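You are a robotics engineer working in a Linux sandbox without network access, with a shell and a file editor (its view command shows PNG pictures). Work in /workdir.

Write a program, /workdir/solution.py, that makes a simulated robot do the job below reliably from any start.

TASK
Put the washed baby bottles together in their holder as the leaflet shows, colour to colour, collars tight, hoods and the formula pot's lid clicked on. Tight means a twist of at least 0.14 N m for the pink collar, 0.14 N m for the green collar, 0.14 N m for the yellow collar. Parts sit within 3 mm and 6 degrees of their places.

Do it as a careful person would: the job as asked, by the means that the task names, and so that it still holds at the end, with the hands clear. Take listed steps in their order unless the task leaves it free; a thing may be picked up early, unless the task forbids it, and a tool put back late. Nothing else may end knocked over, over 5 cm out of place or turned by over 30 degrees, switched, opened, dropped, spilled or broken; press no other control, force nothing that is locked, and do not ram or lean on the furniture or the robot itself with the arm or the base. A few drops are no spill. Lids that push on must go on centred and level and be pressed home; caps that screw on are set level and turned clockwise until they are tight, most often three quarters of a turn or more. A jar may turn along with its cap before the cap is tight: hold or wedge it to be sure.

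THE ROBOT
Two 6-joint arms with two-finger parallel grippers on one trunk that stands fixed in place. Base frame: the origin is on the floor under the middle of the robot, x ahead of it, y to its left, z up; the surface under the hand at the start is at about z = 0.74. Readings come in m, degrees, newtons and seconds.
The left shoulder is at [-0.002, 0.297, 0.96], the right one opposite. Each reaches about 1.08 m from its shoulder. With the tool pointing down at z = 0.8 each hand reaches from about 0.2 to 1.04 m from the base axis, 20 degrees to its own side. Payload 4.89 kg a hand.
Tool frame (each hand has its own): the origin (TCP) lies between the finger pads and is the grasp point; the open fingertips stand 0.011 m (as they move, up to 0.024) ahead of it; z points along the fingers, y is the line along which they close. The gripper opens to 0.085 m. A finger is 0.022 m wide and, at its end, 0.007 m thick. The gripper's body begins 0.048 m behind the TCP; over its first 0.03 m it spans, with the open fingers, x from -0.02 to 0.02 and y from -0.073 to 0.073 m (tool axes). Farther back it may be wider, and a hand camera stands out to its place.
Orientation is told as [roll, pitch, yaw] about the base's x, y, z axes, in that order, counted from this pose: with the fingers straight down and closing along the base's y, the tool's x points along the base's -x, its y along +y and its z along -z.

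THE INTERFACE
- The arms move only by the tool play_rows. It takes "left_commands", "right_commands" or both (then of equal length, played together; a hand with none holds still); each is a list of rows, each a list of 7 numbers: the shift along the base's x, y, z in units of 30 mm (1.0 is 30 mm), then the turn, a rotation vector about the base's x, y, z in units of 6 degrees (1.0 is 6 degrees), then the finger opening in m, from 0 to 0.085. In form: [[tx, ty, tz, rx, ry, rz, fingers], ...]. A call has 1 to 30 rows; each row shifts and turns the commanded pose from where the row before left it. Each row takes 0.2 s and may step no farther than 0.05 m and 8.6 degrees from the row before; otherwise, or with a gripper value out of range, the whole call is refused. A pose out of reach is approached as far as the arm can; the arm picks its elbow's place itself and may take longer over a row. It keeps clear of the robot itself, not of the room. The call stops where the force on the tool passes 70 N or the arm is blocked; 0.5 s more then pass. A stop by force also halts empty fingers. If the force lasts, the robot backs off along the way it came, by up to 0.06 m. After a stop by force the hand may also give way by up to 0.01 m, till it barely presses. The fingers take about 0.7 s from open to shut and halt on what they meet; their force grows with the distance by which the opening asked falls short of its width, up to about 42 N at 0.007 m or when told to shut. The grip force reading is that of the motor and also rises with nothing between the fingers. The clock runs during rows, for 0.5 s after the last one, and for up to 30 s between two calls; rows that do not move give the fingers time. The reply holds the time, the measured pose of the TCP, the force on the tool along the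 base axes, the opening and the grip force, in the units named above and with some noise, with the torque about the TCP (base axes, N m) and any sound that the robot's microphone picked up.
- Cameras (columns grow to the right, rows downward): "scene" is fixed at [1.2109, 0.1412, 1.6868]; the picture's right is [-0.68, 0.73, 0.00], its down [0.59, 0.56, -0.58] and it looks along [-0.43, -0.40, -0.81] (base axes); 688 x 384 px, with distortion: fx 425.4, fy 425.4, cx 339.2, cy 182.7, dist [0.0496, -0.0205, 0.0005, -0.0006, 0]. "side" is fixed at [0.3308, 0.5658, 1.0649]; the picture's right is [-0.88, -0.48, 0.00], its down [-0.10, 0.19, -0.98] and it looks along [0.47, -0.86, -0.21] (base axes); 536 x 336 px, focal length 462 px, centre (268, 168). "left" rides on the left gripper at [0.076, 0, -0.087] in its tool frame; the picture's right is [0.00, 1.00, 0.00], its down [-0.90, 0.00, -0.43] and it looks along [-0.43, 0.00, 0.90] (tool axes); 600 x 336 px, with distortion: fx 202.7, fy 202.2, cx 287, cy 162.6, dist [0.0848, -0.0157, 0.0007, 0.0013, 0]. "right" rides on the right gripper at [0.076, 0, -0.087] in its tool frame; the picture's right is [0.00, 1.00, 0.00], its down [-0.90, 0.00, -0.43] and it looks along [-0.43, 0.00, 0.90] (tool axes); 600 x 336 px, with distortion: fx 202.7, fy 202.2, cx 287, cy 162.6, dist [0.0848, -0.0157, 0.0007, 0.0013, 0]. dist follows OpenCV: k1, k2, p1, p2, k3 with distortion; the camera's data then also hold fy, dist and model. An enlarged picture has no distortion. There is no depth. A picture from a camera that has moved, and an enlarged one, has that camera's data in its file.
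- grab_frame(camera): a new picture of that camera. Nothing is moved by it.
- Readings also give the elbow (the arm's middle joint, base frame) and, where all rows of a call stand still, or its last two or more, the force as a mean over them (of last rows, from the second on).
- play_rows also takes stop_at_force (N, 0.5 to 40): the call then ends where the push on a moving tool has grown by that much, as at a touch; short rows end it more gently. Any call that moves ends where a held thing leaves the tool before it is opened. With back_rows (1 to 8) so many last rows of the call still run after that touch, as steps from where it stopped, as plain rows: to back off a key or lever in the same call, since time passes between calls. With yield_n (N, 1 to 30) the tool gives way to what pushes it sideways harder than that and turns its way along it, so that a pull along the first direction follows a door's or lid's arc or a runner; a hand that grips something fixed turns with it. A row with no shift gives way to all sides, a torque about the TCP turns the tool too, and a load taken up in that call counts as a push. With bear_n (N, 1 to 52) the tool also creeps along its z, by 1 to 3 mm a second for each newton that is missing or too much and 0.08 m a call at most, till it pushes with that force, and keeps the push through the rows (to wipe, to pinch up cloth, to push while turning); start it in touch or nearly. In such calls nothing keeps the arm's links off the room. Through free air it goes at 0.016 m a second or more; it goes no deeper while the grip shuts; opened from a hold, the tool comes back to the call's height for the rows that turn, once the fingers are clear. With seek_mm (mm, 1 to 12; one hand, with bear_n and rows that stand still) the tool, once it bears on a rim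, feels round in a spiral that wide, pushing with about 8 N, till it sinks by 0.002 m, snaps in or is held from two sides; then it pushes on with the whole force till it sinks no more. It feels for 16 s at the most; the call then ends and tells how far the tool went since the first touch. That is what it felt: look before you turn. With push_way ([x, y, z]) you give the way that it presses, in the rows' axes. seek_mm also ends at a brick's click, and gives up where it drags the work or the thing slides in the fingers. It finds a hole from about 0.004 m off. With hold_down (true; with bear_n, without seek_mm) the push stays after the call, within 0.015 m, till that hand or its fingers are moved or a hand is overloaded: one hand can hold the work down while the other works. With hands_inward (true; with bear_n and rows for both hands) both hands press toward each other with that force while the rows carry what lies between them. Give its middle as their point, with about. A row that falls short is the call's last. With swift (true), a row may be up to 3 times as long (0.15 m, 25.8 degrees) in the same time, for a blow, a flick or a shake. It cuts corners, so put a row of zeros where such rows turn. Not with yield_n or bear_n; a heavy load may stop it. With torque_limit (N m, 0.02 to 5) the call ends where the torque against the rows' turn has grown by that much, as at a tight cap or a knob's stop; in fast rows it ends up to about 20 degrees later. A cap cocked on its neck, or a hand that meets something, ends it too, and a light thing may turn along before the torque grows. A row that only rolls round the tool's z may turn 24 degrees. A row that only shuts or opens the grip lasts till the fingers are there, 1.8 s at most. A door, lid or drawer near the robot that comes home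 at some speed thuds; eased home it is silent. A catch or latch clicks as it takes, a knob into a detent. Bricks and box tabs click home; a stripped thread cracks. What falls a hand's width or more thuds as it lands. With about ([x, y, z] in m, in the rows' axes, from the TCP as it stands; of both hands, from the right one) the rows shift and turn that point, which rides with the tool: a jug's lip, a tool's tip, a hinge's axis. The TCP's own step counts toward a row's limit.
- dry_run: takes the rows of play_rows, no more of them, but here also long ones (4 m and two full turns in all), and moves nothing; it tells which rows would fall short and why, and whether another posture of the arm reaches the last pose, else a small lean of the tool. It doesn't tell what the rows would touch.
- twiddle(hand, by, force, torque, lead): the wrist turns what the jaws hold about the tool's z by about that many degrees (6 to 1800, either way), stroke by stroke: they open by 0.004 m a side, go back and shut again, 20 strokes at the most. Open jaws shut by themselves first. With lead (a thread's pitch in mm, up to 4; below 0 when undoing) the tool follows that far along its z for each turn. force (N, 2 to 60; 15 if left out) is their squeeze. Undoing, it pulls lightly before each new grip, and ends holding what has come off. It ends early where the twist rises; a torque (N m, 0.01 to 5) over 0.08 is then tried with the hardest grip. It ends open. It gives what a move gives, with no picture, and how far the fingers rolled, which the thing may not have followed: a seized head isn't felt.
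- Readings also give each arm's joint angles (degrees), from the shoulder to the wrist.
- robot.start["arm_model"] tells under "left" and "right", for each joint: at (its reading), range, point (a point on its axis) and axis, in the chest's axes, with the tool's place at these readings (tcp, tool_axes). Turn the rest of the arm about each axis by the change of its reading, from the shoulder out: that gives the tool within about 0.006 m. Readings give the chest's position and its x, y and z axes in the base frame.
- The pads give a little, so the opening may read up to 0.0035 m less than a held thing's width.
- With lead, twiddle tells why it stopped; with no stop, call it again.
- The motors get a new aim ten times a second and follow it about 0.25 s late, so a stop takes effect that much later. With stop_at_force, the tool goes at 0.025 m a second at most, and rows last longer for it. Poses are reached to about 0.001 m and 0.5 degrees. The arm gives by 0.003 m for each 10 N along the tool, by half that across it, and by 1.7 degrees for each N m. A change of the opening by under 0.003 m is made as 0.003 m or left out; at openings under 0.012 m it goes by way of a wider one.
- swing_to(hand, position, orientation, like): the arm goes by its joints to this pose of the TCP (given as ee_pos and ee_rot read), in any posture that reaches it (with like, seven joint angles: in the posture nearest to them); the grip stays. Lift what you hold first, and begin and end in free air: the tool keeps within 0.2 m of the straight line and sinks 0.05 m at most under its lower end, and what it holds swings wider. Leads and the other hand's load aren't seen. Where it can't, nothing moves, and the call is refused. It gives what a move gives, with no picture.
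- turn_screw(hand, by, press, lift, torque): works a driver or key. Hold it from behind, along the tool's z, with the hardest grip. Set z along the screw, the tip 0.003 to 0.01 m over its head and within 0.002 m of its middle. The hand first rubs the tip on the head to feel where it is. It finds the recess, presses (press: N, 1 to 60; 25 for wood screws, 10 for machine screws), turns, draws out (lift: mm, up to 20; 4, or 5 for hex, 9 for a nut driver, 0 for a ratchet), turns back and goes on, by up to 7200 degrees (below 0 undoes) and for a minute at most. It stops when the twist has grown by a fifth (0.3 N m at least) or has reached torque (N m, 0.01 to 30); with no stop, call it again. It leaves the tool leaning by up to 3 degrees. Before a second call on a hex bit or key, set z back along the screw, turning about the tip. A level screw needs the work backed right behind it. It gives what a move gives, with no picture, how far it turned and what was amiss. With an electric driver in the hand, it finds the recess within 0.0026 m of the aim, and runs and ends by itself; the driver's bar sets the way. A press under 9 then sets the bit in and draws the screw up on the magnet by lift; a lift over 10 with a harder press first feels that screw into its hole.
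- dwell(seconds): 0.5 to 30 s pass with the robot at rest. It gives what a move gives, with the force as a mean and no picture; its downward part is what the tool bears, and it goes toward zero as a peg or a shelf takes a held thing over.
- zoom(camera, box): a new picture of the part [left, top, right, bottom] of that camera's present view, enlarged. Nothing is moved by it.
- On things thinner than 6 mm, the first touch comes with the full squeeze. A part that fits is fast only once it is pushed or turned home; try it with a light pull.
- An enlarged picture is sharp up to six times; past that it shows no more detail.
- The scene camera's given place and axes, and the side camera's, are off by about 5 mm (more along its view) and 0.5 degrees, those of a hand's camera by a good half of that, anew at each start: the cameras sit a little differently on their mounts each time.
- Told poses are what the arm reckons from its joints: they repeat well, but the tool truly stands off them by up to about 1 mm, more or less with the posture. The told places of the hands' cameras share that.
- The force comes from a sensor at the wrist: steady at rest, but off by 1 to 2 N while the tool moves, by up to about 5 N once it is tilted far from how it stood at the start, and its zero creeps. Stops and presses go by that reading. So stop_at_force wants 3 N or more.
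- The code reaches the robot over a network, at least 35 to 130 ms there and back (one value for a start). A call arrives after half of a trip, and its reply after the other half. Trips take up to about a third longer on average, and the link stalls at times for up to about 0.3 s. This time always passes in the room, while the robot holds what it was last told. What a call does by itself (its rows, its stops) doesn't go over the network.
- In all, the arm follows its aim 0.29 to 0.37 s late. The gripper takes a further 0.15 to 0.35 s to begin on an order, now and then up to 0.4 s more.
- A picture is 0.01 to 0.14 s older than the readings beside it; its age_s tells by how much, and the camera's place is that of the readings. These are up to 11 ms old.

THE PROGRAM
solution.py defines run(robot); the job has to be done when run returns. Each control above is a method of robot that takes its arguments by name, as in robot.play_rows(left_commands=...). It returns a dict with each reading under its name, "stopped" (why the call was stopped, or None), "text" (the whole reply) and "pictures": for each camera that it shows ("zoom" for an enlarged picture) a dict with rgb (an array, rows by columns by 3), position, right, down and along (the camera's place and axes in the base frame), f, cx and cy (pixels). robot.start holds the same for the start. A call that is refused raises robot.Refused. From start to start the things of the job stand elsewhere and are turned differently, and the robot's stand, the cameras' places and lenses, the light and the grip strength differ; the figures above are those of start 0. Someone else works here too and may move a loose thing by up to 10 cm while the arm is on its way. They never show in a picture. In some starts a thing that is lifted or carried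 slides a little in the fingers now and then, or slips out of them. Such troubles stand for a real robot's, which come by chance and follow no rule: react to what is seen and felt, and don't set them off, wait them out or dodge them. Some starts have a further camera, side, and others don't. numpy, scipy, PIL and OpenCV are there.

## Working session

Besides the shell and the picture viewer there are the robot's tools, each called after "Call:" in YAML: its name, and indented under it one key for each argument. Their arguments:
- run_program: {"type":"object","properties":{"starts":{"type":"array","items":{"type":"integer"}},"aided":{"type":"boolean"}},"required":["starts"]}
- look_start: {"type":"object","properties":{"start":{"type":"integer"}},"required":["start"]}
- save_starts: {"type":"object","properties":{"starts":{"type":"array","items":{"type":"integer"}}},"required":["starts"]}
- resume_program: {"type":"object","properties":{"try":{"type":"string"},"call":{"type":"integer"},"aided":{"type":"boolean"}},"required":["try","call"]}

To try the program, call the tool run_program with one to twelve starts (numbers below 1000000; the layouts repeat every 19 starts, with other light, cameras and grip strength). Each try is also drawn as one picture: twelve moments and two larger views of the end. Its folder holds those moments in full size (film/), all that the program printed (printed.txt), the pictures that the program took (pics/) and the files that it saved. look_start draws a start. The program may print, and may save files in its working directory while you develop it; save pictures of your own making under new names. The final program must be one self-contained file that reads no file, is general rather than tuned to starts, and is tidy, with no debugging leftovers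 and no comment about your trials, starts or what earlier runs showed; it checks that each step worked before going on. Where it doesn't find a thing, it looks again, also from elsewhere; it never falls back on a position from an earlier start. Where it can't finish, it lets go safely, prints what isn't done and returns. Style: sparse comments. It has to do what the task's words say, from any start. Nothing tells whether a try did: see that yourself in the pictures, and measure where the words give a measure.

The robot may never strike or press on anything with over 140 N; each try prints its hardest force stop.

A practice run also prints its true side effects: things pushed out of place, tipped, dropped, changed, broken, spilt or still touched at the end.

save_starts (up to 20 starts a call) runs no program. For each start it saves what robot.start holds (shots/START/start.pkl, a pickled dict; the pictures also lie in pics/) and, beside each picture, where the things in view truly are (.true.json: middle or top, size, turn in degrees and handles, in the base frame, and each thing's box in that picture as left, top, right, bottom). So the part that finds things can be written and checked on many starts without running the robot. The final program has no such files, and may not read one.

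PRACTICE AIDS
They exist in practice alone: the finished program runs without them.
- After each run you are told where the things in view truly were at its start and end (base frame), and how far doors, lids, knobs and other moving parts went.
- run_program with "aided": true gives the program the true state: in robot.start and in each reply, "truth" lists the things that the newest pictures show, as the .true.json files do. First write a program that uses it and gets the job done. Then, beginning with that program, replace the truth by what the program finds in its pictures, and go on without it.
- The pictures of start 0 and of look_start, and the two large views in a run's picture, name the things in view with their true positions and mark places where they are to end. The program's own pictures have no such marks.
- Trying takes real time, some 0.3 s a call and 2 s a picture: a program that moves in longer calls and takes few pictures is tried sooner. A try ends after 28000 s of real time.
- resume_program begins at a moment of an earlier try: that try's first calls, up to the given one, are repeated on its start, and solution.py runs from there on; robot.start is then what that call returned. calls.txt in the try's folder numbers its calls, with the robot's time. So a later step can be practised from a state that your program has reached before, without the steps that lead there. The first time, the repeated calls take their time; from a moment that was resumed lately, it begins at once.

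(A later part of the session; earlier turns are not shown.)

```bash
cd /workdir; wc -l src/*.py dbg.py; cat src/a.py
```

```text
  236 src/a.py
  340 src/b.py
  420 src/c.py
   26 src/cam0.py
  107 src/core0.py
  491 src/d.py
   98 src/fit0.py
   73 dbg.py
 1791 total
"""Puts the baby bottles and the formula pot together in their holder."""
from collections import Counter, namedtuple
from copy import copy
from itertools import chain, islice

import cv2
import numpy as np
from scipy.ndimage import map_coordinates
from scipy.spatial.transform import Rotation

TABLE = 0.74
UP = np.array([0.0, 0.0, 1.0])

# Outlines of the parts: (radius, height) from the foot up.
PROFILES = {
    'bottle': [(0.0225, 0), (0.025, 0.0025), (0.025, 0.084), (0.0235, 0.089), (0.0172, 0.097), (0.0172, 0.11)],
    'tube': [(0.003, 0), (0.004, 0.002), (0.004, 0.066), (0.0135, 0.078), (0.0135, 0.08), (0.017, 0.08),
             (0.017, 0.083), (0.0108, 0.083), (0.0108, 0.092), (0.0098, 0.093)],
    'teat': [(0.0165, 0), (0.0165, 0.003), (0.013, 0.003), (0.013, 0.011), (0.0118, 0.017), (0.009, 0.0215),
             (0.0055, 0.026), (0.005, 0.029), (0.0056, 0.033), (0.0036, 0.038)],
    'collar': [(0.023, 0), (0.023, 0.012), (0.0208, 0.012), (0.0208, 0.019), (0.02, 0.02)],
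    'hood': [(0.0235, 0), (0.0235, 0.037), (0.0222, 0.042), (0.018, 0.046)],
    'pot': [(0.023, 0), (0.025, 0.002), (0.025, 0.062)],
    'lid': [(0.027, 0), (0.027, 0.012), (0.026, 0.013)],
    'ring': [(0.0313, 0), (0.0313, 0.0001)],
}
# How far down a part the fingers reach, and its width there.
BITES = {'bottle': (0.054, 0.05), 'tube': (0.072, 0.033), 'teat': (0.005, 0.026), 'collar': (0.003, 0.048),
         'hood': (0.014, 0.048), 'pot': (0.035, 0.05), 'lid': (0.002, 0.054)}
# Height of each part's foot over the table once it is fitted.
SEATS = {'bottle': 0.006, 'tube': 0.036, 'teat': 0.119, 'collar': 0.105, 'hood': 0.117, 'pot': 0.006, 'lid': 0.06}
CARRIERS = {'teat': 'tube', 'collar': 'teat', 'hood': 'collar'}
WELLS = {'pink': 0.12, 'green': 0.04, 'yellow': -0.04, 'purple': -0.12}
HOLDER = np.array([0.086, 0.33, 0.0323])
RACK, RACK_HOLES = np.array([0.045, 0.169, 0.045]), (-0.062, 0, 0.062)
OWN_COLOURS = {'tube': 'blue', 'teat': 'amber'}
STEPS = [(kind, well) for kind in ('bottle', 'tube', 'teat', 'collar', 'hood')
         for well in ('pink', 'green', 'yellow')] + [('pot', 'purple'), ('lid', 'purple')]

# The workplace, counted from the holder's middle: boxes as x0, x1, y0, y1, height.
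WALLS = [(-1.5, 0.6, -0.7, -0.425, 2), (0.38, 0.6, -0.7, 1.5, 2)]
TAP_BOARD = (-0.125, -0.025, 0.385, 0.53, 0.015)
CLUTTER = [TAP_BOARD, (-0.102, -0.048, 0.423, 0.477, 0.1),
           (-0.087, -0.057, 0.45, 0.6, 0.085), (0.018, 0.068, 0.39, 0.44, 0.025), (0.015, 0.075, 0.47, 0.67, 0.05),
           (0.105, 0.135, 0.42, 0.55, 0.02), (-0.16, -0.12, 0.555, 0.595, 0.06), (-0.4, -0.1, 0.63, 0.9, 0.04)]
LEAFLETS = [(-0.21, 0.21), (0.328, 0.747)]
LEAFLET_FEET, LEAFLET_LEAN, LEAFLET_LENGTH = np.arange(0.15, 0.19, 0.002), np.radians(30), 0.31
TABLE_EDGES = np.array([[-0.4, -0.42], [0.37, 0.56]])


class Trouble(Exception):
    """A step did not go as it should."""


# ---------------------------------------------------------------- geometry

def rot(axis, angle):
    angle = np.asarray(angle, float)
    i, j = (axis + 1) % 3, (axis + 2) % 3
    R = np.zeros(angle.shape + (3, 3))
    R[..., axis, axis] = 1
    R[..., i, i] = R[..., j, j] = np.cos(angle)
    R[..., j, i], R[..., i, j] = np.sin(angle), -np.sin(angle)
    return R


def turn(vector):
    return Rotation.from_rotvec(vector).as_matrix()


def rotvec(R):
    return Rotation.from_matrix(R).as_rotvec()


def pose(point, R=np.eye(3)):
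    point = np.asarray(point, float)
    T = np.zeros(np.broadcast_shapes(point.shape[:-1], R.shape[:-2]) + (4, 4))
    T[..., :3, :3], T[..., :3, 3], T[..., 3, 3] = R, point, 1
    return T


def shifted(T, shift):
    return pose(T[..., :3, 3] + shift, T[..., :3, :3])


def backed(T, distance):
    return shifted(T, -distance * T[..., :3, 2])


def turned(T, R, centre):
    return pose(centre + R @ (T[:3, 3] - centre), R @ T[:3, :3])


def apply(T, points):
    return points @ np.swapaxes(T[..., :3, :3], -1, -2) + T[..., None, :3, 3]


def between(A, B):
    return B[:3, 3] - A[:3, 3], rotvec(B[:3, :3] @ A[:3, :3].T)


def norm(v):
    return np.linalg.norm(v, axis=-1)


def box(frame, x0, x1, y0, y1, height):
    return frame @ pose([(x0 + x1) / 2, (y0 + y1) / 2, 0]), np.array([(x1 - x0) / 2, (y1 - y0) / 2, height])


def gap(points, solids):
    """Distance to the nearest solid. A solid is a pose and half sizes: three for a box, two for a cylinder."""
    nearest = np.ones(points.shape[:-1])
    for T, half in solids:
        d = (points - T[:3, 3]) @ T[:3, :3]
        over = [np.abs(d[..., k]) for k in range(3)] if len(half) == 3 else \
            [np.hypot(d[..., 0], d[..., 1]), np.abs(d[..., 2])]
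        over = [o - h for o, h in zip(over, half)]
        outside = np.sqrt(sum(np.maximum(o, 0) ** 2 for o in over))
        nearest = np.minimum(nearest, outside + np.minimum(np.max(over, 0), 0))
    return nearest


class Part:
    """A round part. Its frame has its origin at the foot, z along the axis and y level."""

    def __init__(self, kind, colour, foot, axis=UP, hidden=0.0):
        self.kind, self.colour, self.hidden, self.certainty = kind, colour, hidden, 0.0
        self.radius, self.length = np.max(PROFILES[kind], axis=0)
        self.move(foot, axis)

    def move(self, foot, axis):
        self.foot, self.axis = np.array(foot, float), np.array(axis, float)
        self.heading = np.arctan2(axis[1], axis[0])
        self.tilt = np.arctan2(np.hypot(axis[0], axis[1]), axis[2])
        self.frame = pose(foot, rot(2, self.heading) @ rot(1, self.tilt))
        self.middle = self.at(self.length / 2)

    def at(self, height):
        return self.foot + self.axis * height

    def copy(self, shift=0.0):
        return Part(self.kind, self.colour, self.foot + shift, self.axis, self.hidden)

    def carried(self, T):
        return Part(self.kind, self.colour, T[:3, :3] @ self.foot + T[:3, 3], T[:3, :3] @ self.axis, self.hidden)

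    def profile(self):
        """The outline of what shows; the hidden length at the foot is left out."""
        profile = np.array(PROFILES[self.kind], float)
        first = (np.interp(self.hidden, profile[:, 1], profile[:, 0]), self.hidden)
        return np.array([first] + [p for p in profile if p[1] > self.hidden])

    def solids(self):
        spans = {'tube': [(0.004, 0, 0.07), (0.017, 0.07, 0.093)], 'teat': [(0.0165, 0, 0.02), (0.007, 0.02, 0.038)]}
        return [(shifted(self.frame, self.axis * (low + high) / 2), np.array([radius, (high - low) / 2]))
                for radius, low, high in spans.get(self.kind, [(self.radius, 0, self.length)])]

    def spheres(self):
        if self.kind == 'tube':
            return np.array([(0, 0, z, 0.006) for z in np.arange(0.004, 0.07, 0.01)] + [(0, 0, 0.082, 0.017)])
        r = min(0.012, self.length / 2)
        return np.array([((self.radius - r) * np.cos(a), (self.radius - r) * np.sin(a), z, r + 0.001)
                         for z in np.linspace(r, self.length - r, int(self.length / 0.02) + 1)
                         for a in np.arange(8) * np.pi / 4])


# ---------------------------------------------------------------- the arms

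MIRROR = {'right': np.array([1.0, 1, 1]), 'left': np.array([1.0, -1, 1])}
SHOULDER = np.array([0.06, -0.42, 0.96])
UPPER_ARM, FOREARM, WRIST_1, WRIST_2, WRIST_3 = 0.425, 0.392, 0.134, 0.1, 0.242
JOINT_RANGE = np.radians([[-100, -60, 10, -50, 20, -168], [100, 106, 156, 262, 160, 168]])
FLANGE = np.array([[-1.0, 0, 0], [0, 0, 1], [0, 1, 0]])
CAMERA = np.array([0.076, 0, -0.087])


def tool_axes(yaw, slant=0.0):
    """Fingers down, slanted towards the heading yaw, with the camera on the other side."""
    return rot(2, yaw) @ rot(1, -np.asarray(slant, float)) @ np.diag([-1.0, 1, -1])


def forward(hand, q):
    """The tool's pose, and spheres (centres, radii) round the arm's links."""
    m = MIRROR[hand]
    R1 = rot(2, q[..., 0])
    R2 = R1 @ rot(1, q[..., 1])
    R3 = R2 @ rot(1, q[..., 2])
    R4 = R3 @ rot(1, -q[..., 3])
    R = R4 @ rot(0, -q[..., 4]) @ rot(1, q[..., 5]) @ FLANGE
    inward, fore = R1[..., 1], R3[..., 2]
    elbow = SHOULDER + UPPER_ARM * R2[..., 2]
    first = elbow + FOREARM * fore
    second = first + WRIST_1 * inward
    third = second + WRIST_2 * R4[..., 0]
    links = [(elbow + 0.03 * inward, 0.07), (elbow + 0.15 * inward, 0.075), (first - 0.012 * inward, 0.053),
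             (first + 0.06 * inward, 0.048), (second - 0.015 * R4[..., 0], 0.055), (third, 0.05),
             (third - 0.02 * R[..., 2], 0.053)] + [(first - d * fore, 0.052) for d in (0.06, 0.13, 0.2, 0.28)]
    T = pose((third + WRIST_3 * R[..., 2]) * m, m[:, None] * R * m)
    return T, np.stack([c * m for c, _ in links], -2), np.array([r for _, r in links])


def inverse(hand, T):
    """Joint angles with the elbow up; NaN where the pose is out of reach."""
    m = MIRROR[hand]
    R = m[:, None] * T[..., :3, :3] * m
    wrist = T[..., :3, 3] * m - WRIST_3 * R[..., 2] - SHOULDER
    out = np.hypot(wrist[..., 0], wrist[..., 1])
    with np.errstate(invalid='ignore'):
        q1 = np.arctan2(wrist[..., 1], wrist[..., 0]) - np.arcsin(WRIST_1 / out)
        R = rot(2, -q1) @ R
        q5 = np.arccos(np.clip(R[..., 1, 2], -1, 1))
        pitch = np.arctan2(-R[..., 0, 2], -R[..., 2, 2])
        r = np.sqrt(out ** 2 - WRIST_1 ** 2) - WRIST_2 * np.cos(pitch)
        z = wrist[..., 2] + WRIST_2 * np.sin(pitch)
        q3 = np.arccos((r * r + z * z - UPPER_ARM ** 2 - FOREARM ** 2) / (2 * UPPER_ARM * FOREARM))
        q2 = np.arctan2(r, z) - np.arctan2(FOREARM * np.sin(q3), UPPER_ARM + FOREARM * np.cos(q3))
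        roll = rot(0, q5) @ rot(1, -pitch) @ R @ FLANGE.T
        q = np.stack([q1, q2, q3, q2 + q3 - pitch, q5, np.arctan2(roll[..., 0, 2], roll[..., 0, 0])], -1)
        return np.where(((q >= JOINT_RANGE[0]) & (q <= JOINT_RANGE[1])).all(-1, keepdims=True), q, np.nan)


def fingertip(opening):
    """How far the fingertips stand ahead of the TCP."""
    return np.sqrt(0.0575 ** 2 - (opening / 2 - 0.0055) ** 2) - 0.033


def gripper_spheres(opening):
    """Spheres (x, y, z, radius) round the gripper in the tool frame; those of the pads come first."""
    y, tip = opening / 2, fingertip(opening)
    finger = [(0.006, y + 0.0035, tip - 0.005, 0.0055), (0.006, y + 0.004, tip - 0.015, 0.0065),
              (0.006, y + 0.007, tip - 0.028, 0.009), (0.008, y + 0.012, tip - 0.042, 0.012),
              (0.006, y + 0.022, tip - 0.052, 0.012), (0.005, y / 2 + 0.041, tip - 0.068, 0.013),
              (0.005, y / 5 + 0.051, tip - 0.091, 0.014)]
    body = [(0, 0.018, -0.069, 0.022), (0, -0.018, -0.069, 0.022), (0, 0, -0.112, 0.04), (0, 0, -0.145, 0.043),
            (0, 0, -0.19, 0.046), (0.081, 0, -0.092, 0.021), (0.052, 0, -0.105, 0.018), (-0.04, 0, -0.097, 0.023)]
    return np.array([(i * a, j * b, z, r) for a, b, z, r in finger for i in (1, -1) for j in (1, -1)] + body)
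```

```bash
cd /workdir; cat src/c.py
```

```text
# ---------------------------------------------------------------- what is where

def resting(kind, colour, spot, tilt=0, heading=0.0):
    """A part that rests on the table with its middle over the spot, its axis tilted by so many degrees."""
    part = Part(kind, colour, np.zeros(3), rot(2, heading) @ rot(1, np.radians(tilt)) @ UP)
    lowest = (np.array(PROFILES[kind]) @ [-np.sin(part.tilt), np.cos(part.tilt)]).min()
    return part.copy(np.append(spot[:2] - part.middle[:2], TABLE - lowest))


def resting_tilts(kind, fallen):
    if kind == 'tube':
        return [80, 95, 0] + [180] * fallen
    return [0] + ([107] if kind == 'teat' else [90]) * fallen


class World:
    def __init__(self, holder):
        self.holder = self.room = holder
        self.rack = None
        self.loose, self.fitted = [], {}
        self.furnish([LEAFLET_FEET[0]] * len(LEAFLETS))

    def furnish(self, leaflet_feet):
        self.furniture = [box(self.room, *sizes) for sizes in WALLS + CLUTTER] + [
            box(self.room @ pose([x, 0, 0], rot(1, LEAFLET_LEAN)), 0, 0.14, y0, y1, LEAFLET_LENGTH)
            for x, (y0, y1) in zip(leaflet_feet, LEAFLETS)]

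    def seat(self, kind, well):
        foot = apply(self.holder, np.array([[0, WELLS[well], SEATS[kind]]]))[0]
        under = self.fitted.get((CARRIERS.get(kind), well))
        if under:
            foot[:2] = under.foot[:2]
        return Part(kind, OWN_COLOURS.get(kind, well), foot)

    def move_holder(self, holder):
        move = holder @ np.linalg.inv(self.holder)
        self.holder, self.fitted = holder, {step: part.carried(move) for step, part in self.fitted.items()}

    def stack(self, well):
        return [part for (_, where), part in self.fitted.items() if where == well]

    def fixtures(self):
        return self.furniture + self.blocks()

    def blocks(self):
        return [(T, size * [0.5, 0.5, 1]) for T, size in ((self.rack, RACK), (self.holder, HOLDER)) if T is not None]

    def solids(self, but=()):
        parts = [part for part in self.loose + list(self.fitted.values()) if part not in but]
        return self.fixtures() + [solid for part in parts for solid in part.solids()]

    def on_table(self, points, margin=0.0):
        local = ((points - self.room[:3, 3]) @ self.room[:3, :3])[..., :2]
        return ((local > TABLE_EDGES[0] + margin) & (local < TABLE_EDGES[1] - margin)).all(-1)

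    def possible(self, part):
        if part.kind == 'tube':
            propped = gap(part.at(np.linspace(0, 0.06, 7)[:, None]), self.solids()).min() < 0.015
            return self.on_table(part.middle) and gap(part.at(0.08), self.fixtures()) > 0 and (propped or part.tilt < 1.5)
        return self.on_table(part.middle) and gap(np.append(part.middle[:2], TABLE + 0.01), self.fixtures()) > 0.005

    def in_sight(self, view, part):
        point = part.at(0.8 * part.length)
        return gap(point + np.linspace(0.03, 0.7, 40)[:, None] * (view.eye - point), self.fixtures()).min() > 0

    def support(self, views, part, least_share=0.55):
        """How well the part shows in the views that can see its place (None if none can), and those views."""
        scores, weights, seeing = [], [], []
        for view in views:
            score, share, _ = match(view, part)
            if share > least_share and self.in_sight(view, part):
                scores.append(score)
                weights.append(share ** 3 / view.pixel(part.middle))
                seeing.append(view)
        return np.average(scores, weights=weights) if scores else None, seeing

    def guesses(self, view, wanted, fallen):
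        for kind, colour in wanted:
            _, _, stats, centres = cv2.connectedComponentsWithStats(view.masks[colour] * view.unexplained)
            for (_, _, width, height, area), centre in zip(stats[1:], centres[1:]):
                if area < 30 or area * view.pixel(view.onto(centre, TABLE)) ** 2 < 0.0003:
                    continue
                tried = []
                for tilt in resting_tilts(kind, fallen):
                    spot = view.onto(centre, resting(kind, colour, np.zeros(3), tilt).middle[2])
                    if not self.on_table(spot, -0.03) or gap(spot, self.fixtures()) < -0.025:
                        continue
                    for heading in np.radians(np.arange(0, 360, 15) if tilt % 180 else [0]):
                        part = resting(kind, colour, spot, tilt, heading)
                        if kind == 'tube':
                            part = part.copy(view.onto(centre, part.at(0.068)[2]) - part.at(0.068))
                        score, share, part = match(view, part, int(max(width, height, 0.05 / view.pixel(spot)) / 3))
                        tried.append((score * share ** 0.5, part))
                tried.sort(key=lambda t: -t[0])
                for score, part in tried[:3]:
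                    if score > max(0.3, tried[0][0] - 0.08):
                        part = match(view, part, 5)[2]
                        if self.possible(part) and self.in_sight(view, part):
                            yield fit_resting([view], part)[0] if abs(part.axis[2]) < 0.9 else part

    def observe(self, views):
        """Brings the list of loose parts up to date with these views, and returns the parts that they show."""
        for view in views:
            view.segment()
            for block in self.blocks():
                view.hide(*block)
            view.hide(*box(self.room, *TAP_BOARD), ('pink', 'green', 'blue', 'purple'))
            view.explain([*self.fitted.values(), *rings(self.holder)])
        needed = Counter((kind, OWN_COLOURS.get(kind, well)) for kind, well in STEPS if (kind, well) not in self.fitted)
        found = []

        def missing(others=()):
            return sorted(needed - Counter((part.kind, part.colour) for part in found + list(others)))

        def accept(guesses, enough):
            for score, part in sorted(((self.support(views, g)[0] or 0, g) for g in guesses), key=lambda g: -g[0]):
                if score > enough and (part.kind, part.colour) in missing() and not touching(part, found):
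                    score, seeing = self.support(views, part)
                    if seeing and score > enough:
                        found.append(fit_resting(seeing, part)[0])
                        found[-1].certainty = score
                        for view in views:
                            view.explain(found[-1:])

        def unseen():
            left = [(part, self.support(views, part)[0]) for part in self.loose if not touching(part, found)]
            return [part for part, score in left if (part.kind, part.colour) in missing() and (score is None or score > 0.35)]

        accept(self.loose, 0.75)
        for view in views:
            accept(list(self.guesses(view, missing(), False)), 0.75)
        accept(self.loose + [g for view in views for g in self.guesses(view, missing(unseen()), False)], 0.62)
        accept([g for view in views for g in self.guesses(view, missing(unseen()), True)], 0.5)
        for part in unseen():
            score, seeing = self.support(views, part, 0.25)
            part, share = fit_resting(seeing, part) if seeing else (part, 0)
            if share > 0.65 and (part.kind, part.colour) in missing():
                found.append(part)
                part.certainty = score
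        self.loose = found + unseen()
        return found


def touching(part, others):
    points = part.at(np.linspace(0.2, 0.8, 4)[:, None] * part.length)
    return gap(points, [solid for other in others for solid in other.solids()]).min() < 0.006


# ---------------------------------------------------------------- planning

SPINS = np.radians(np.arange(0, 360, 10))
SLANTS = np.radians(np.arange(-180, 180, 5))
PAD_SPHERES, FINGER_SPHERES = 8, 16
# How far over its seat a part meets the work on its way down.
ENTRIES = {'bottle': 0.027, 'tube': 0.08, 'teat': 0.038, 'collar': 0.052, 'hood': 0.041, 'pot': 0.027, 'lid': 0.038}
LEAN = np.radians(10)
# The clearance wanted round the hand's somewhat roomy model, and the least that will do.
MARGINS = (0.003, -0.002)
PARKED = {'right': pose([0.4, -0.33, 1.1], tool_axes(0)), 'left': pose([0.4, 0.39, 1.1], tool_axes(0))}

# A way to hold a part, with the slants that it allows; side is -1 where the part's foot points up.
Bite = namedtuple('Bite', 'reach width opening slants side', defaults=(SLANTS, 1))
Plan = namedtuple('Plan', 'hand part bite slant grasp goal place fits cost')
# Two more ways to get a vent tube out of a tight spot: by its stem, or by the faces of its flange.
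STEM_BITES = [Bite(reach, 0.008, 0.021, SLANTS[np.abs(SLANTS) > 1.2]) for reach in (0.042, 0.028)]
PINCH = Bite(0.0815, 0.003, 0.018, np.array([0, np.pi]))


def bites(part, any_way=False):
    reach, width = BITES[part.kind]
    ways = [Bite(reach, width, max(width, 2 * part.radius) + slack) for slack in (0.02, 0.009)]
    if part.axis[2] < -0.7:
        return [bite._replace(reach=part.length - reach, side=-1) for bite in ways]
    return [ways[0], *STEM_BITES, ways[1], PINCH] if any_way and part.kind == 'tube' else ways


def hold(bite, spin, slant):
    """The tool's pose in the frame of a part that it holds, slanted against the part's axis."""
    slant = np.asarray(slant, float)
    if bite.width == PINCH.width:
        R = rot(2, spin) @ rot(0, np.pi / 2) @ rot(2, slant)
        return pose(bite.reach * UP - (0.0125 + fingertip(bite.width)) * R[..., 2], R)
    sin, cos = np.sin(slant), np.cos(slant)
    contact = np.stack([0.006 * bite.side * sin, 0 * sin, fingertip(bite.width) - 0.007 + 0 * sin], -1)
    lead = 0.007 * np.abs(cos) + (0.011 - 0.006 * np.abs(sin)) * np.abs(sin)
    R = tool_axes(spin, slant)
    return pose((bite.reach + bite.side * lead)[..., None] * UP - np.einsum('...ij,...j->...i', R, contact), R)


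def standoff(part):
    """How far to draw the open hand back until it is clear of the part."""
    return max(0.03, part.length - BITES[part.kind][0]) + 0.03


def lift(part):
    return 0.08 if part.kind == 'tube' and part.axis[2] > 0.9 else 0.03


def letting_go(bite):
    return max(bite.opening - 0.008, bite.width + 0.009)


class Planner:
    def __init__(self, world, joints):
        self.world, self.joints = world, joints
        self.least, self.random = MARGINS[0], np.random.default_rng(0)

    def obstacles(self, hand, but=(), parked=True):
        other = 'left' if hand == 'right' else 'right'
        T, centres, _ = forward(other, inverse(other, PARKED[other]) if parked else self.joints(other))
        centres = [centres[k] for k in (2, 4, 5, 9)] + [backed(T, d)[:3, 3] for d in (0.04, 0.12)]
        return self.world.solids(but) + [(pose(c), np.array([0.11, 0.1])) for c in centres] + \
            [(pose([0, 0, 0]), np.array([0.2, 0.6, 0.81]))]

    def spheres(self, hand, q, opening, load=None):
        T, centres, radii = forward(hand, q)
        spheres = gripper_spheres(opening) if load is None else np.r_[gripper_spheres(opening), load]
        return np.concatenate([apply(T, spheres[:, :3]), centres], -2), np.r_[spheres[:, 3], radii]

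    def room_for(self, hand, poses, opening, work=()):
        """The least clearance over the first axis of poses. Only the fingers may come close to the work."""
        q = inverse(hand, poses)
        room = np.full(poses.shape[1:-2], -1.0)
        reached = np.isfinite(q).all((0, -1))
        if reached.any():
            centres, radii = self.spheres(hand, q[:, reached], opening)
            free = gap(centres, self.obstacles(hand, work)) - radii
            free[..., PAD_SPHERES:] = np.minimum(free, centres[..., 2] - radii - TABLE)[..., PAD_SPHERES:]
            close = gap(centres, [solid for part in work for solid in part.solids()]) - radii
            free[..., FINGER_SPHERES:] = np.minimum(free, 2 * close + 0.006)[..., FINGER_SPHERES:]
            room[reached] = free.min((0, -1))
        return room, q[0]

    def ways(self, hand, part, bite, slants, rise, work):
        """The cost, the wrist's roll and the pose for each slant and spin of the hand round a part."""
        T = part.frame @ hold(bite, SPINS, slants[:, None])
        tips = np.array([(x, y * (bite.opening / 2 + 0.007), fingertip(bite.width)) for x in (-0.011, 0.011) for y in (-1, 1)])
        sunk = np.maximum(TABLE + 0.0015 - apply(T, tips)[..., 2].min(-1), 0)
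        T, steep = shifted(T, sunk[..., None] * UP), np.arccos(-T[..., 2, 2].clip(-1, 1))
        fair = (np.abs(T[..., 2, 1]) < 0.51) & (steep < np.radians(63)) & (sunk < 0.0025)
        room, q = np.full(fair.shape, -1.0), np.zeros(fair.shape + (6,))
        if fair.any():
            P = T[fair]
            path = [P, backed(P, standoff(part) / 2), backed(P, standoff(part)), shifted(P, UP * rise)]
            room[fair], q[fair] = self.room_for(hand, np.stack(path), bite.opening, work)
        crowding = np.where(room > self.least, 1.5 * np.maximum(0, 1 - room / 0.02) ** 2, np.inf)
        return crowding + 4 * steep ** 2 + 2 * steep + 6 * T[..., 2, 1] ** 2, np.nan_to_num(q[..., 5]), T

    def plan(self, hand, part, bite, goals, steepest=np.pi, stack=None):
        """The best way to take the part and put it at the first goal that allows one."""
        slants = bite.slants[np.abs(bite.slants) <= steepest + 1e-6]
        before, roll, T = self.ways(hand, part, bite, slants, lift(part), [part])
        usable = np.isfinite(before).any(1)
        before, roll, T, slants = before[usable], roll[usable], T[usable], slants[usable]
        before += 0.03 * np.abs(roll - self.joints(hand)[5])
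        if part.kind == 'tube':
            # Slanted this way, the camera would have the flange in front of the stem.
            before[(slants < -0.2) & (slants > -1.2)] += 3
        rise, work = 0.03 + (0 if stack is None else ENTRIES[part.kind]), [part] + (stack or [])
        for goal in goals if usable.any() else ():
            after, roll_after, P = self.ways(hand, goal, bite._replace(opening=letting_go(bite)), slants, rise, work)
            total = before[:, :, None] + after[:, None, :] + 0.03 * np.abs(roll[:, :, None] - roll_after[:, None, :])
            if stack and part.kind == 'collar':
                total = before[:, :, None] + after[:, None, :] + 0.06 * (roll_after[:, None, :] + np.pi)
            k, i, j = np.unravel_index(np.argmin(total), total.shape)
            if np.isfinite(total[k, i, j]):
                return Plan(hand, part, bite, slants[k], T[k, i], goal, P[k, j], stack is not None, total[k, i, j])
        return None

    def putting_down(self, plan, well):
        """The plan changed so that the part, which is in the hand, goes onto the table."""
        bite = plan.bite._replace(opening=letting_go(plan.bite))
        for goal in chain(self.free_places(plan.part, well), [plan.part]):
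            cost, roll, T = (a[0] for a in self.ways(plan.hand, goal, bite, np.array([plan.slant]), 0.03, []))
            cost += 0.03 * np.abs(roll - self.joints(plan.hand)[5])
            if np.isfinite(cost.min()):
                return plan._replace(goal=goal, place=T[np.argmin(cost)], fits=False)
        raise Trouble('there is no place to put the part down')

    def fitting(self, part, well):
        """How the right hand can bring the part straight to its seat."""
        steepest = np.radians(55 if part.kind == 'tube' else 15)
        goals, stack = [self.world.seat(part.kind, well)], self.world.stack(well)
        return first(self.plan('right', part, bite, goals, steepest, stack) for bite in bites(part))

    def free_places(self, part, well):
        """Open places on the table, handiest first, from which the part can be fitted."""
        x, y = np.meshgrid(np.arange(0.36, 0.92, 0.02), np.arange(-0.5, 0.2, 0.02))
        spots = np.c_[x.ravel(), y.ravel(), np.full(x.size, TABLE + 0.01)]
        spots = spots[self.world.on_table(spots, 0.07)]
        room = gap(spots, self.world.solids([part]))
        merit = np.minimum(room, 0.09) - 0.08 * norm(spots[:, :2] - [0.58, -0.15])
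        merit[room < 0.045] = -np.inf
        tilt = 80 if part.kind == 'tube' else 0 if part.axis[2] > -0.7 else 90 if part.length > 0.03 else 58
        for _ in range(14):
            if np.isinf(merit.max()):
                return
            spot = spots[np.argmax(merit)]
            merit[norm(spots - spot) < 0.05] = -np.inf
            for heading in np.radians((180, 135, 225, 90, 270, 45, 315, 0) if tilt else [0]):
                goal = resting(part.kind, part.colour, spot, tilt, heading)
                clear = gap(apply(goal.frame, goal.spheres()[:, :3]), self.world.solids([part])).min() > 0.025
                if clear and (tilt in (58, 90) or self.fitting(goal, well)):
                    yield goal

    def staging(self, part, well):
        """How either hand can set the part down where it is easier to take."""
        return first(self.plan(hand, part, bite, self.free_places(part, well)) for hand in MIRROR for bite in bites(part, True))

    def graspable(self, part, loose, fitted):
        """Whether a hand could get at the part if these others were about."""
        world = copy(self.world)
        world.loose, world.fitted = loose, fitted
        ways = Planner(world, self.joints).ways
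        return any(np.isfinite(ways(hand, part, bite, bite.slants, lift(part), [part])[0]).any()
                   for hand in MIRROR for bite in bites(part, True))

    def best(self, parts, well):
        """The best way to fit one of the parts, or else to move it or what hems it in to a handier place."""
        for self.least in MARGINS:
            plans = [plan for plan in (self.fitting(part, well) for part in parts) if plan]
            plan = min(plans, key=lambda p: p.cost) if plans else first(self.staging(part, well) for part in parts)
            if plan:
                return plan
        for part in parts:
            near = [other for other in self.world.loose if other is not part and norm(other.middle - part.middle) < 0.16]
            if self.graspable(part, [], self.world.fitted):
                plan = first(self.staging(other, well) for other in sorted(near, key=lambda o: norm(o.middle - part.middle)))
                if plan:
                    return plan
        raise Trouble('there is no way to take the part')

    def leaned(self, T, collar, angle):
        """The pose T after its bottle has been leaned in the well, towards the shoulder."""
        axis = np.cross(UP, SHOULDER - collar.foot)
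        return turned(T, turn(angle * axis / norm(axis)), np.append(collar.foot[:2], TABLE + 0.019))

    def stroke(self, collar, work):
        """A long clockwise stroke round a collar, at a small slant: its first pose and its length."""
        bite, angles, options = bites(collar)[1], np.radians(np.arange(0, 360, 5)), []
        for slant in np.radians([0, 5, -5, 10, -10, 15, -15]):
            upright = pose(collar.foot) @ hold(bite, -angles, slant + 0 * angles)
            path = [shifted(upright, UP * 0.012), upright, [self.leaned(T, collar, LEAN) for T in upright]]
            free = self.room_for('right', np.array(path), bite.opening + 0.002, work)[0] > 0.003
            runs = [np.argmin(np.r_[np.roll(free, -k), False]) - 1 for k in range(len(free))]
            if max(runs) * angles[1] > np.radians(35):
                options.append((min(max(runs) * angles[1], 1.8) - 3 * abs(slant), upright[np.argmax(runs)], max(runs) * angles[1]))
        if not options:
            raise Trouble('there is no room to turn the collar')
        return max(options, key=lambda option: option[0])[1:]

    def pressing(self, point, opening, work):
        """A pose in which the fingertips rest round the point."""
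        slants, spins = (a.ravel() for a in np.meshgrid(np.radians(np.arange(-20, 21, 4)), SPINS))
        R = tool_axes(spins, slants)
        tips = np.c_[0.011 * np.sign(slants.round(3)), 0 * slants, 0 * slants + fingertip(opening)]
        T = pose(point - np.einsum('nij,nj->ni', R, tips), R)
        room, q = self.room_for('right', np.stack([T, shifted(T, UP * 0.05)]), opening, work)
        cost = np.where(room > 0.003, 20 * np.abs(slants) + np.abs(q[:, 5] - self.joints('right')[5]) / 6, np.inf)
        if np.isinf(cost.min()):
            raise Trouble('there is no room to press the part')
        return T[np.argmin(cost)]

    def viewpoint(self, hand, point, distance, yaw, opening, load=None):
        """A pose from which the hand's camera shows the point clear of the fingers."""
        turns, slants = np.meshgrid(np.radians(np.arange(-90, 91, 15)), np.radians(np.arange(-30, 51, 5)))
        R = tool_axes(yaw + turns.ravel(), slants.ravel())
        T = pose(point - R @ (CAMERA + distance * np.array([-0.19, 0, 0.98])), R)
        room, _ = self.room_for(hand, T[None], opening)
        cost = np.where(room > 0.03, (np.abs(turns) + 2 * np.abs(slants + 0.04)).ravel(), np.inf)
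        return T[np.argmin(cost)] if np.isfinite(cost.min()) else None

    def route(self, hand, goal, opening, load=None):
        """Joint angles along a free way to the goal pose, high over the table between its ends."""
        start, end = self.joints(hand), inverse(hand, goal)
        if np.isnan(end).any():
            raise Trouble('a pose is out of reach')
        solids, widening = self.obstacles(hand, parked=False), 0.2

        def measure(q):
            centres, radii = self.spheres(hand, q, opening, load)
            return (gap(centres, solids) - radii).min(-1), (centres[..., 2] - radii).min(-1) - TABLE, centres[:, 0]

        end_room, end_height, end_tips = measure(np.array([start, end]))

        def free(a, b):
            room, height, tips = measure(np.linspace(a, b, int(np.abs(b - a).max() / 0.03) + 2))
            away = tips[:, None] - end_tips
            wanted = np.minimum(0.025, (np.minimum(end_room, 0.7 * end_room) - 0.001 + widening * norm(away)).min(1))
            high = np.minimum(0.125, (end_height - 0.012 + norm(away[..., :2])).min(1))
            return (room > wanted).all() and (height > high).all()

        def stations(q, scatter):
            T = forward(hand, q)[0]
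            inward = (SHOULDER * MIRROR[hand] + 0.15 * MIRROR[hand] * [0, 1, 0] - T[:3, 3]) * [1, 1, 0]
            poses = [shifted(T, UP * up + inward / norm(inward) * back)
                     for up in (0.05, 0.11, 0.18) for back in (0, 0.06, 0.16)] + [backed(T, 0.07), backed(T, 0.15)]
            options = [*inverse(hand, np.array(poses)), *np.clip(q + self.random.normal(0, 0.25, (scatter, 6)), *JOINT_RANGE)]
            return [q, *islice((p for p in options if np.isfinite(p).all() and free(q, p)), 14)]

        if free(start, end):
            return [start, end]
        homes = [np.append(inverse(hand, pose([x, y * MIRROR[hand][1], 1.08], tool_axes(0)))[:5], roll)
                 for x, y in ((0.5, -0.25), (0.65, -0.2)) for roll in (start[5], end[5])]
        for scatter, widening in ((0, 0.2), (300, 0.08), (600, 0.0)):
            early, late, known = stations(start, scatter), stations(end, scatter), {}
            for middles in ([[]], [[h] for h in homes] + [homes[:2], homes[2:]]):
                paths = [[start, a, *m, b, end] for a in early for b in late for m in middles]
                paths.sort(key=lambda p: np.abs(np.diff(p, axis=0) * [1, 1, 0.7, 0.3, 0.3, 0.1]).sum())
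                for path in paths[:400]:
                    legs = [(a, b, a.tobytes() + b.tobytes()) for a, b in zip(path[1:-2], path[2:-1])]
                    if all(known[key] if key in known else known.setdefault(key, free(a, b)) for a, b, key in legs):
                        return path
        raise Trouble('there is no free way for the arm')


def first(options):
    return next((option for option in options if option is not None), None)
```

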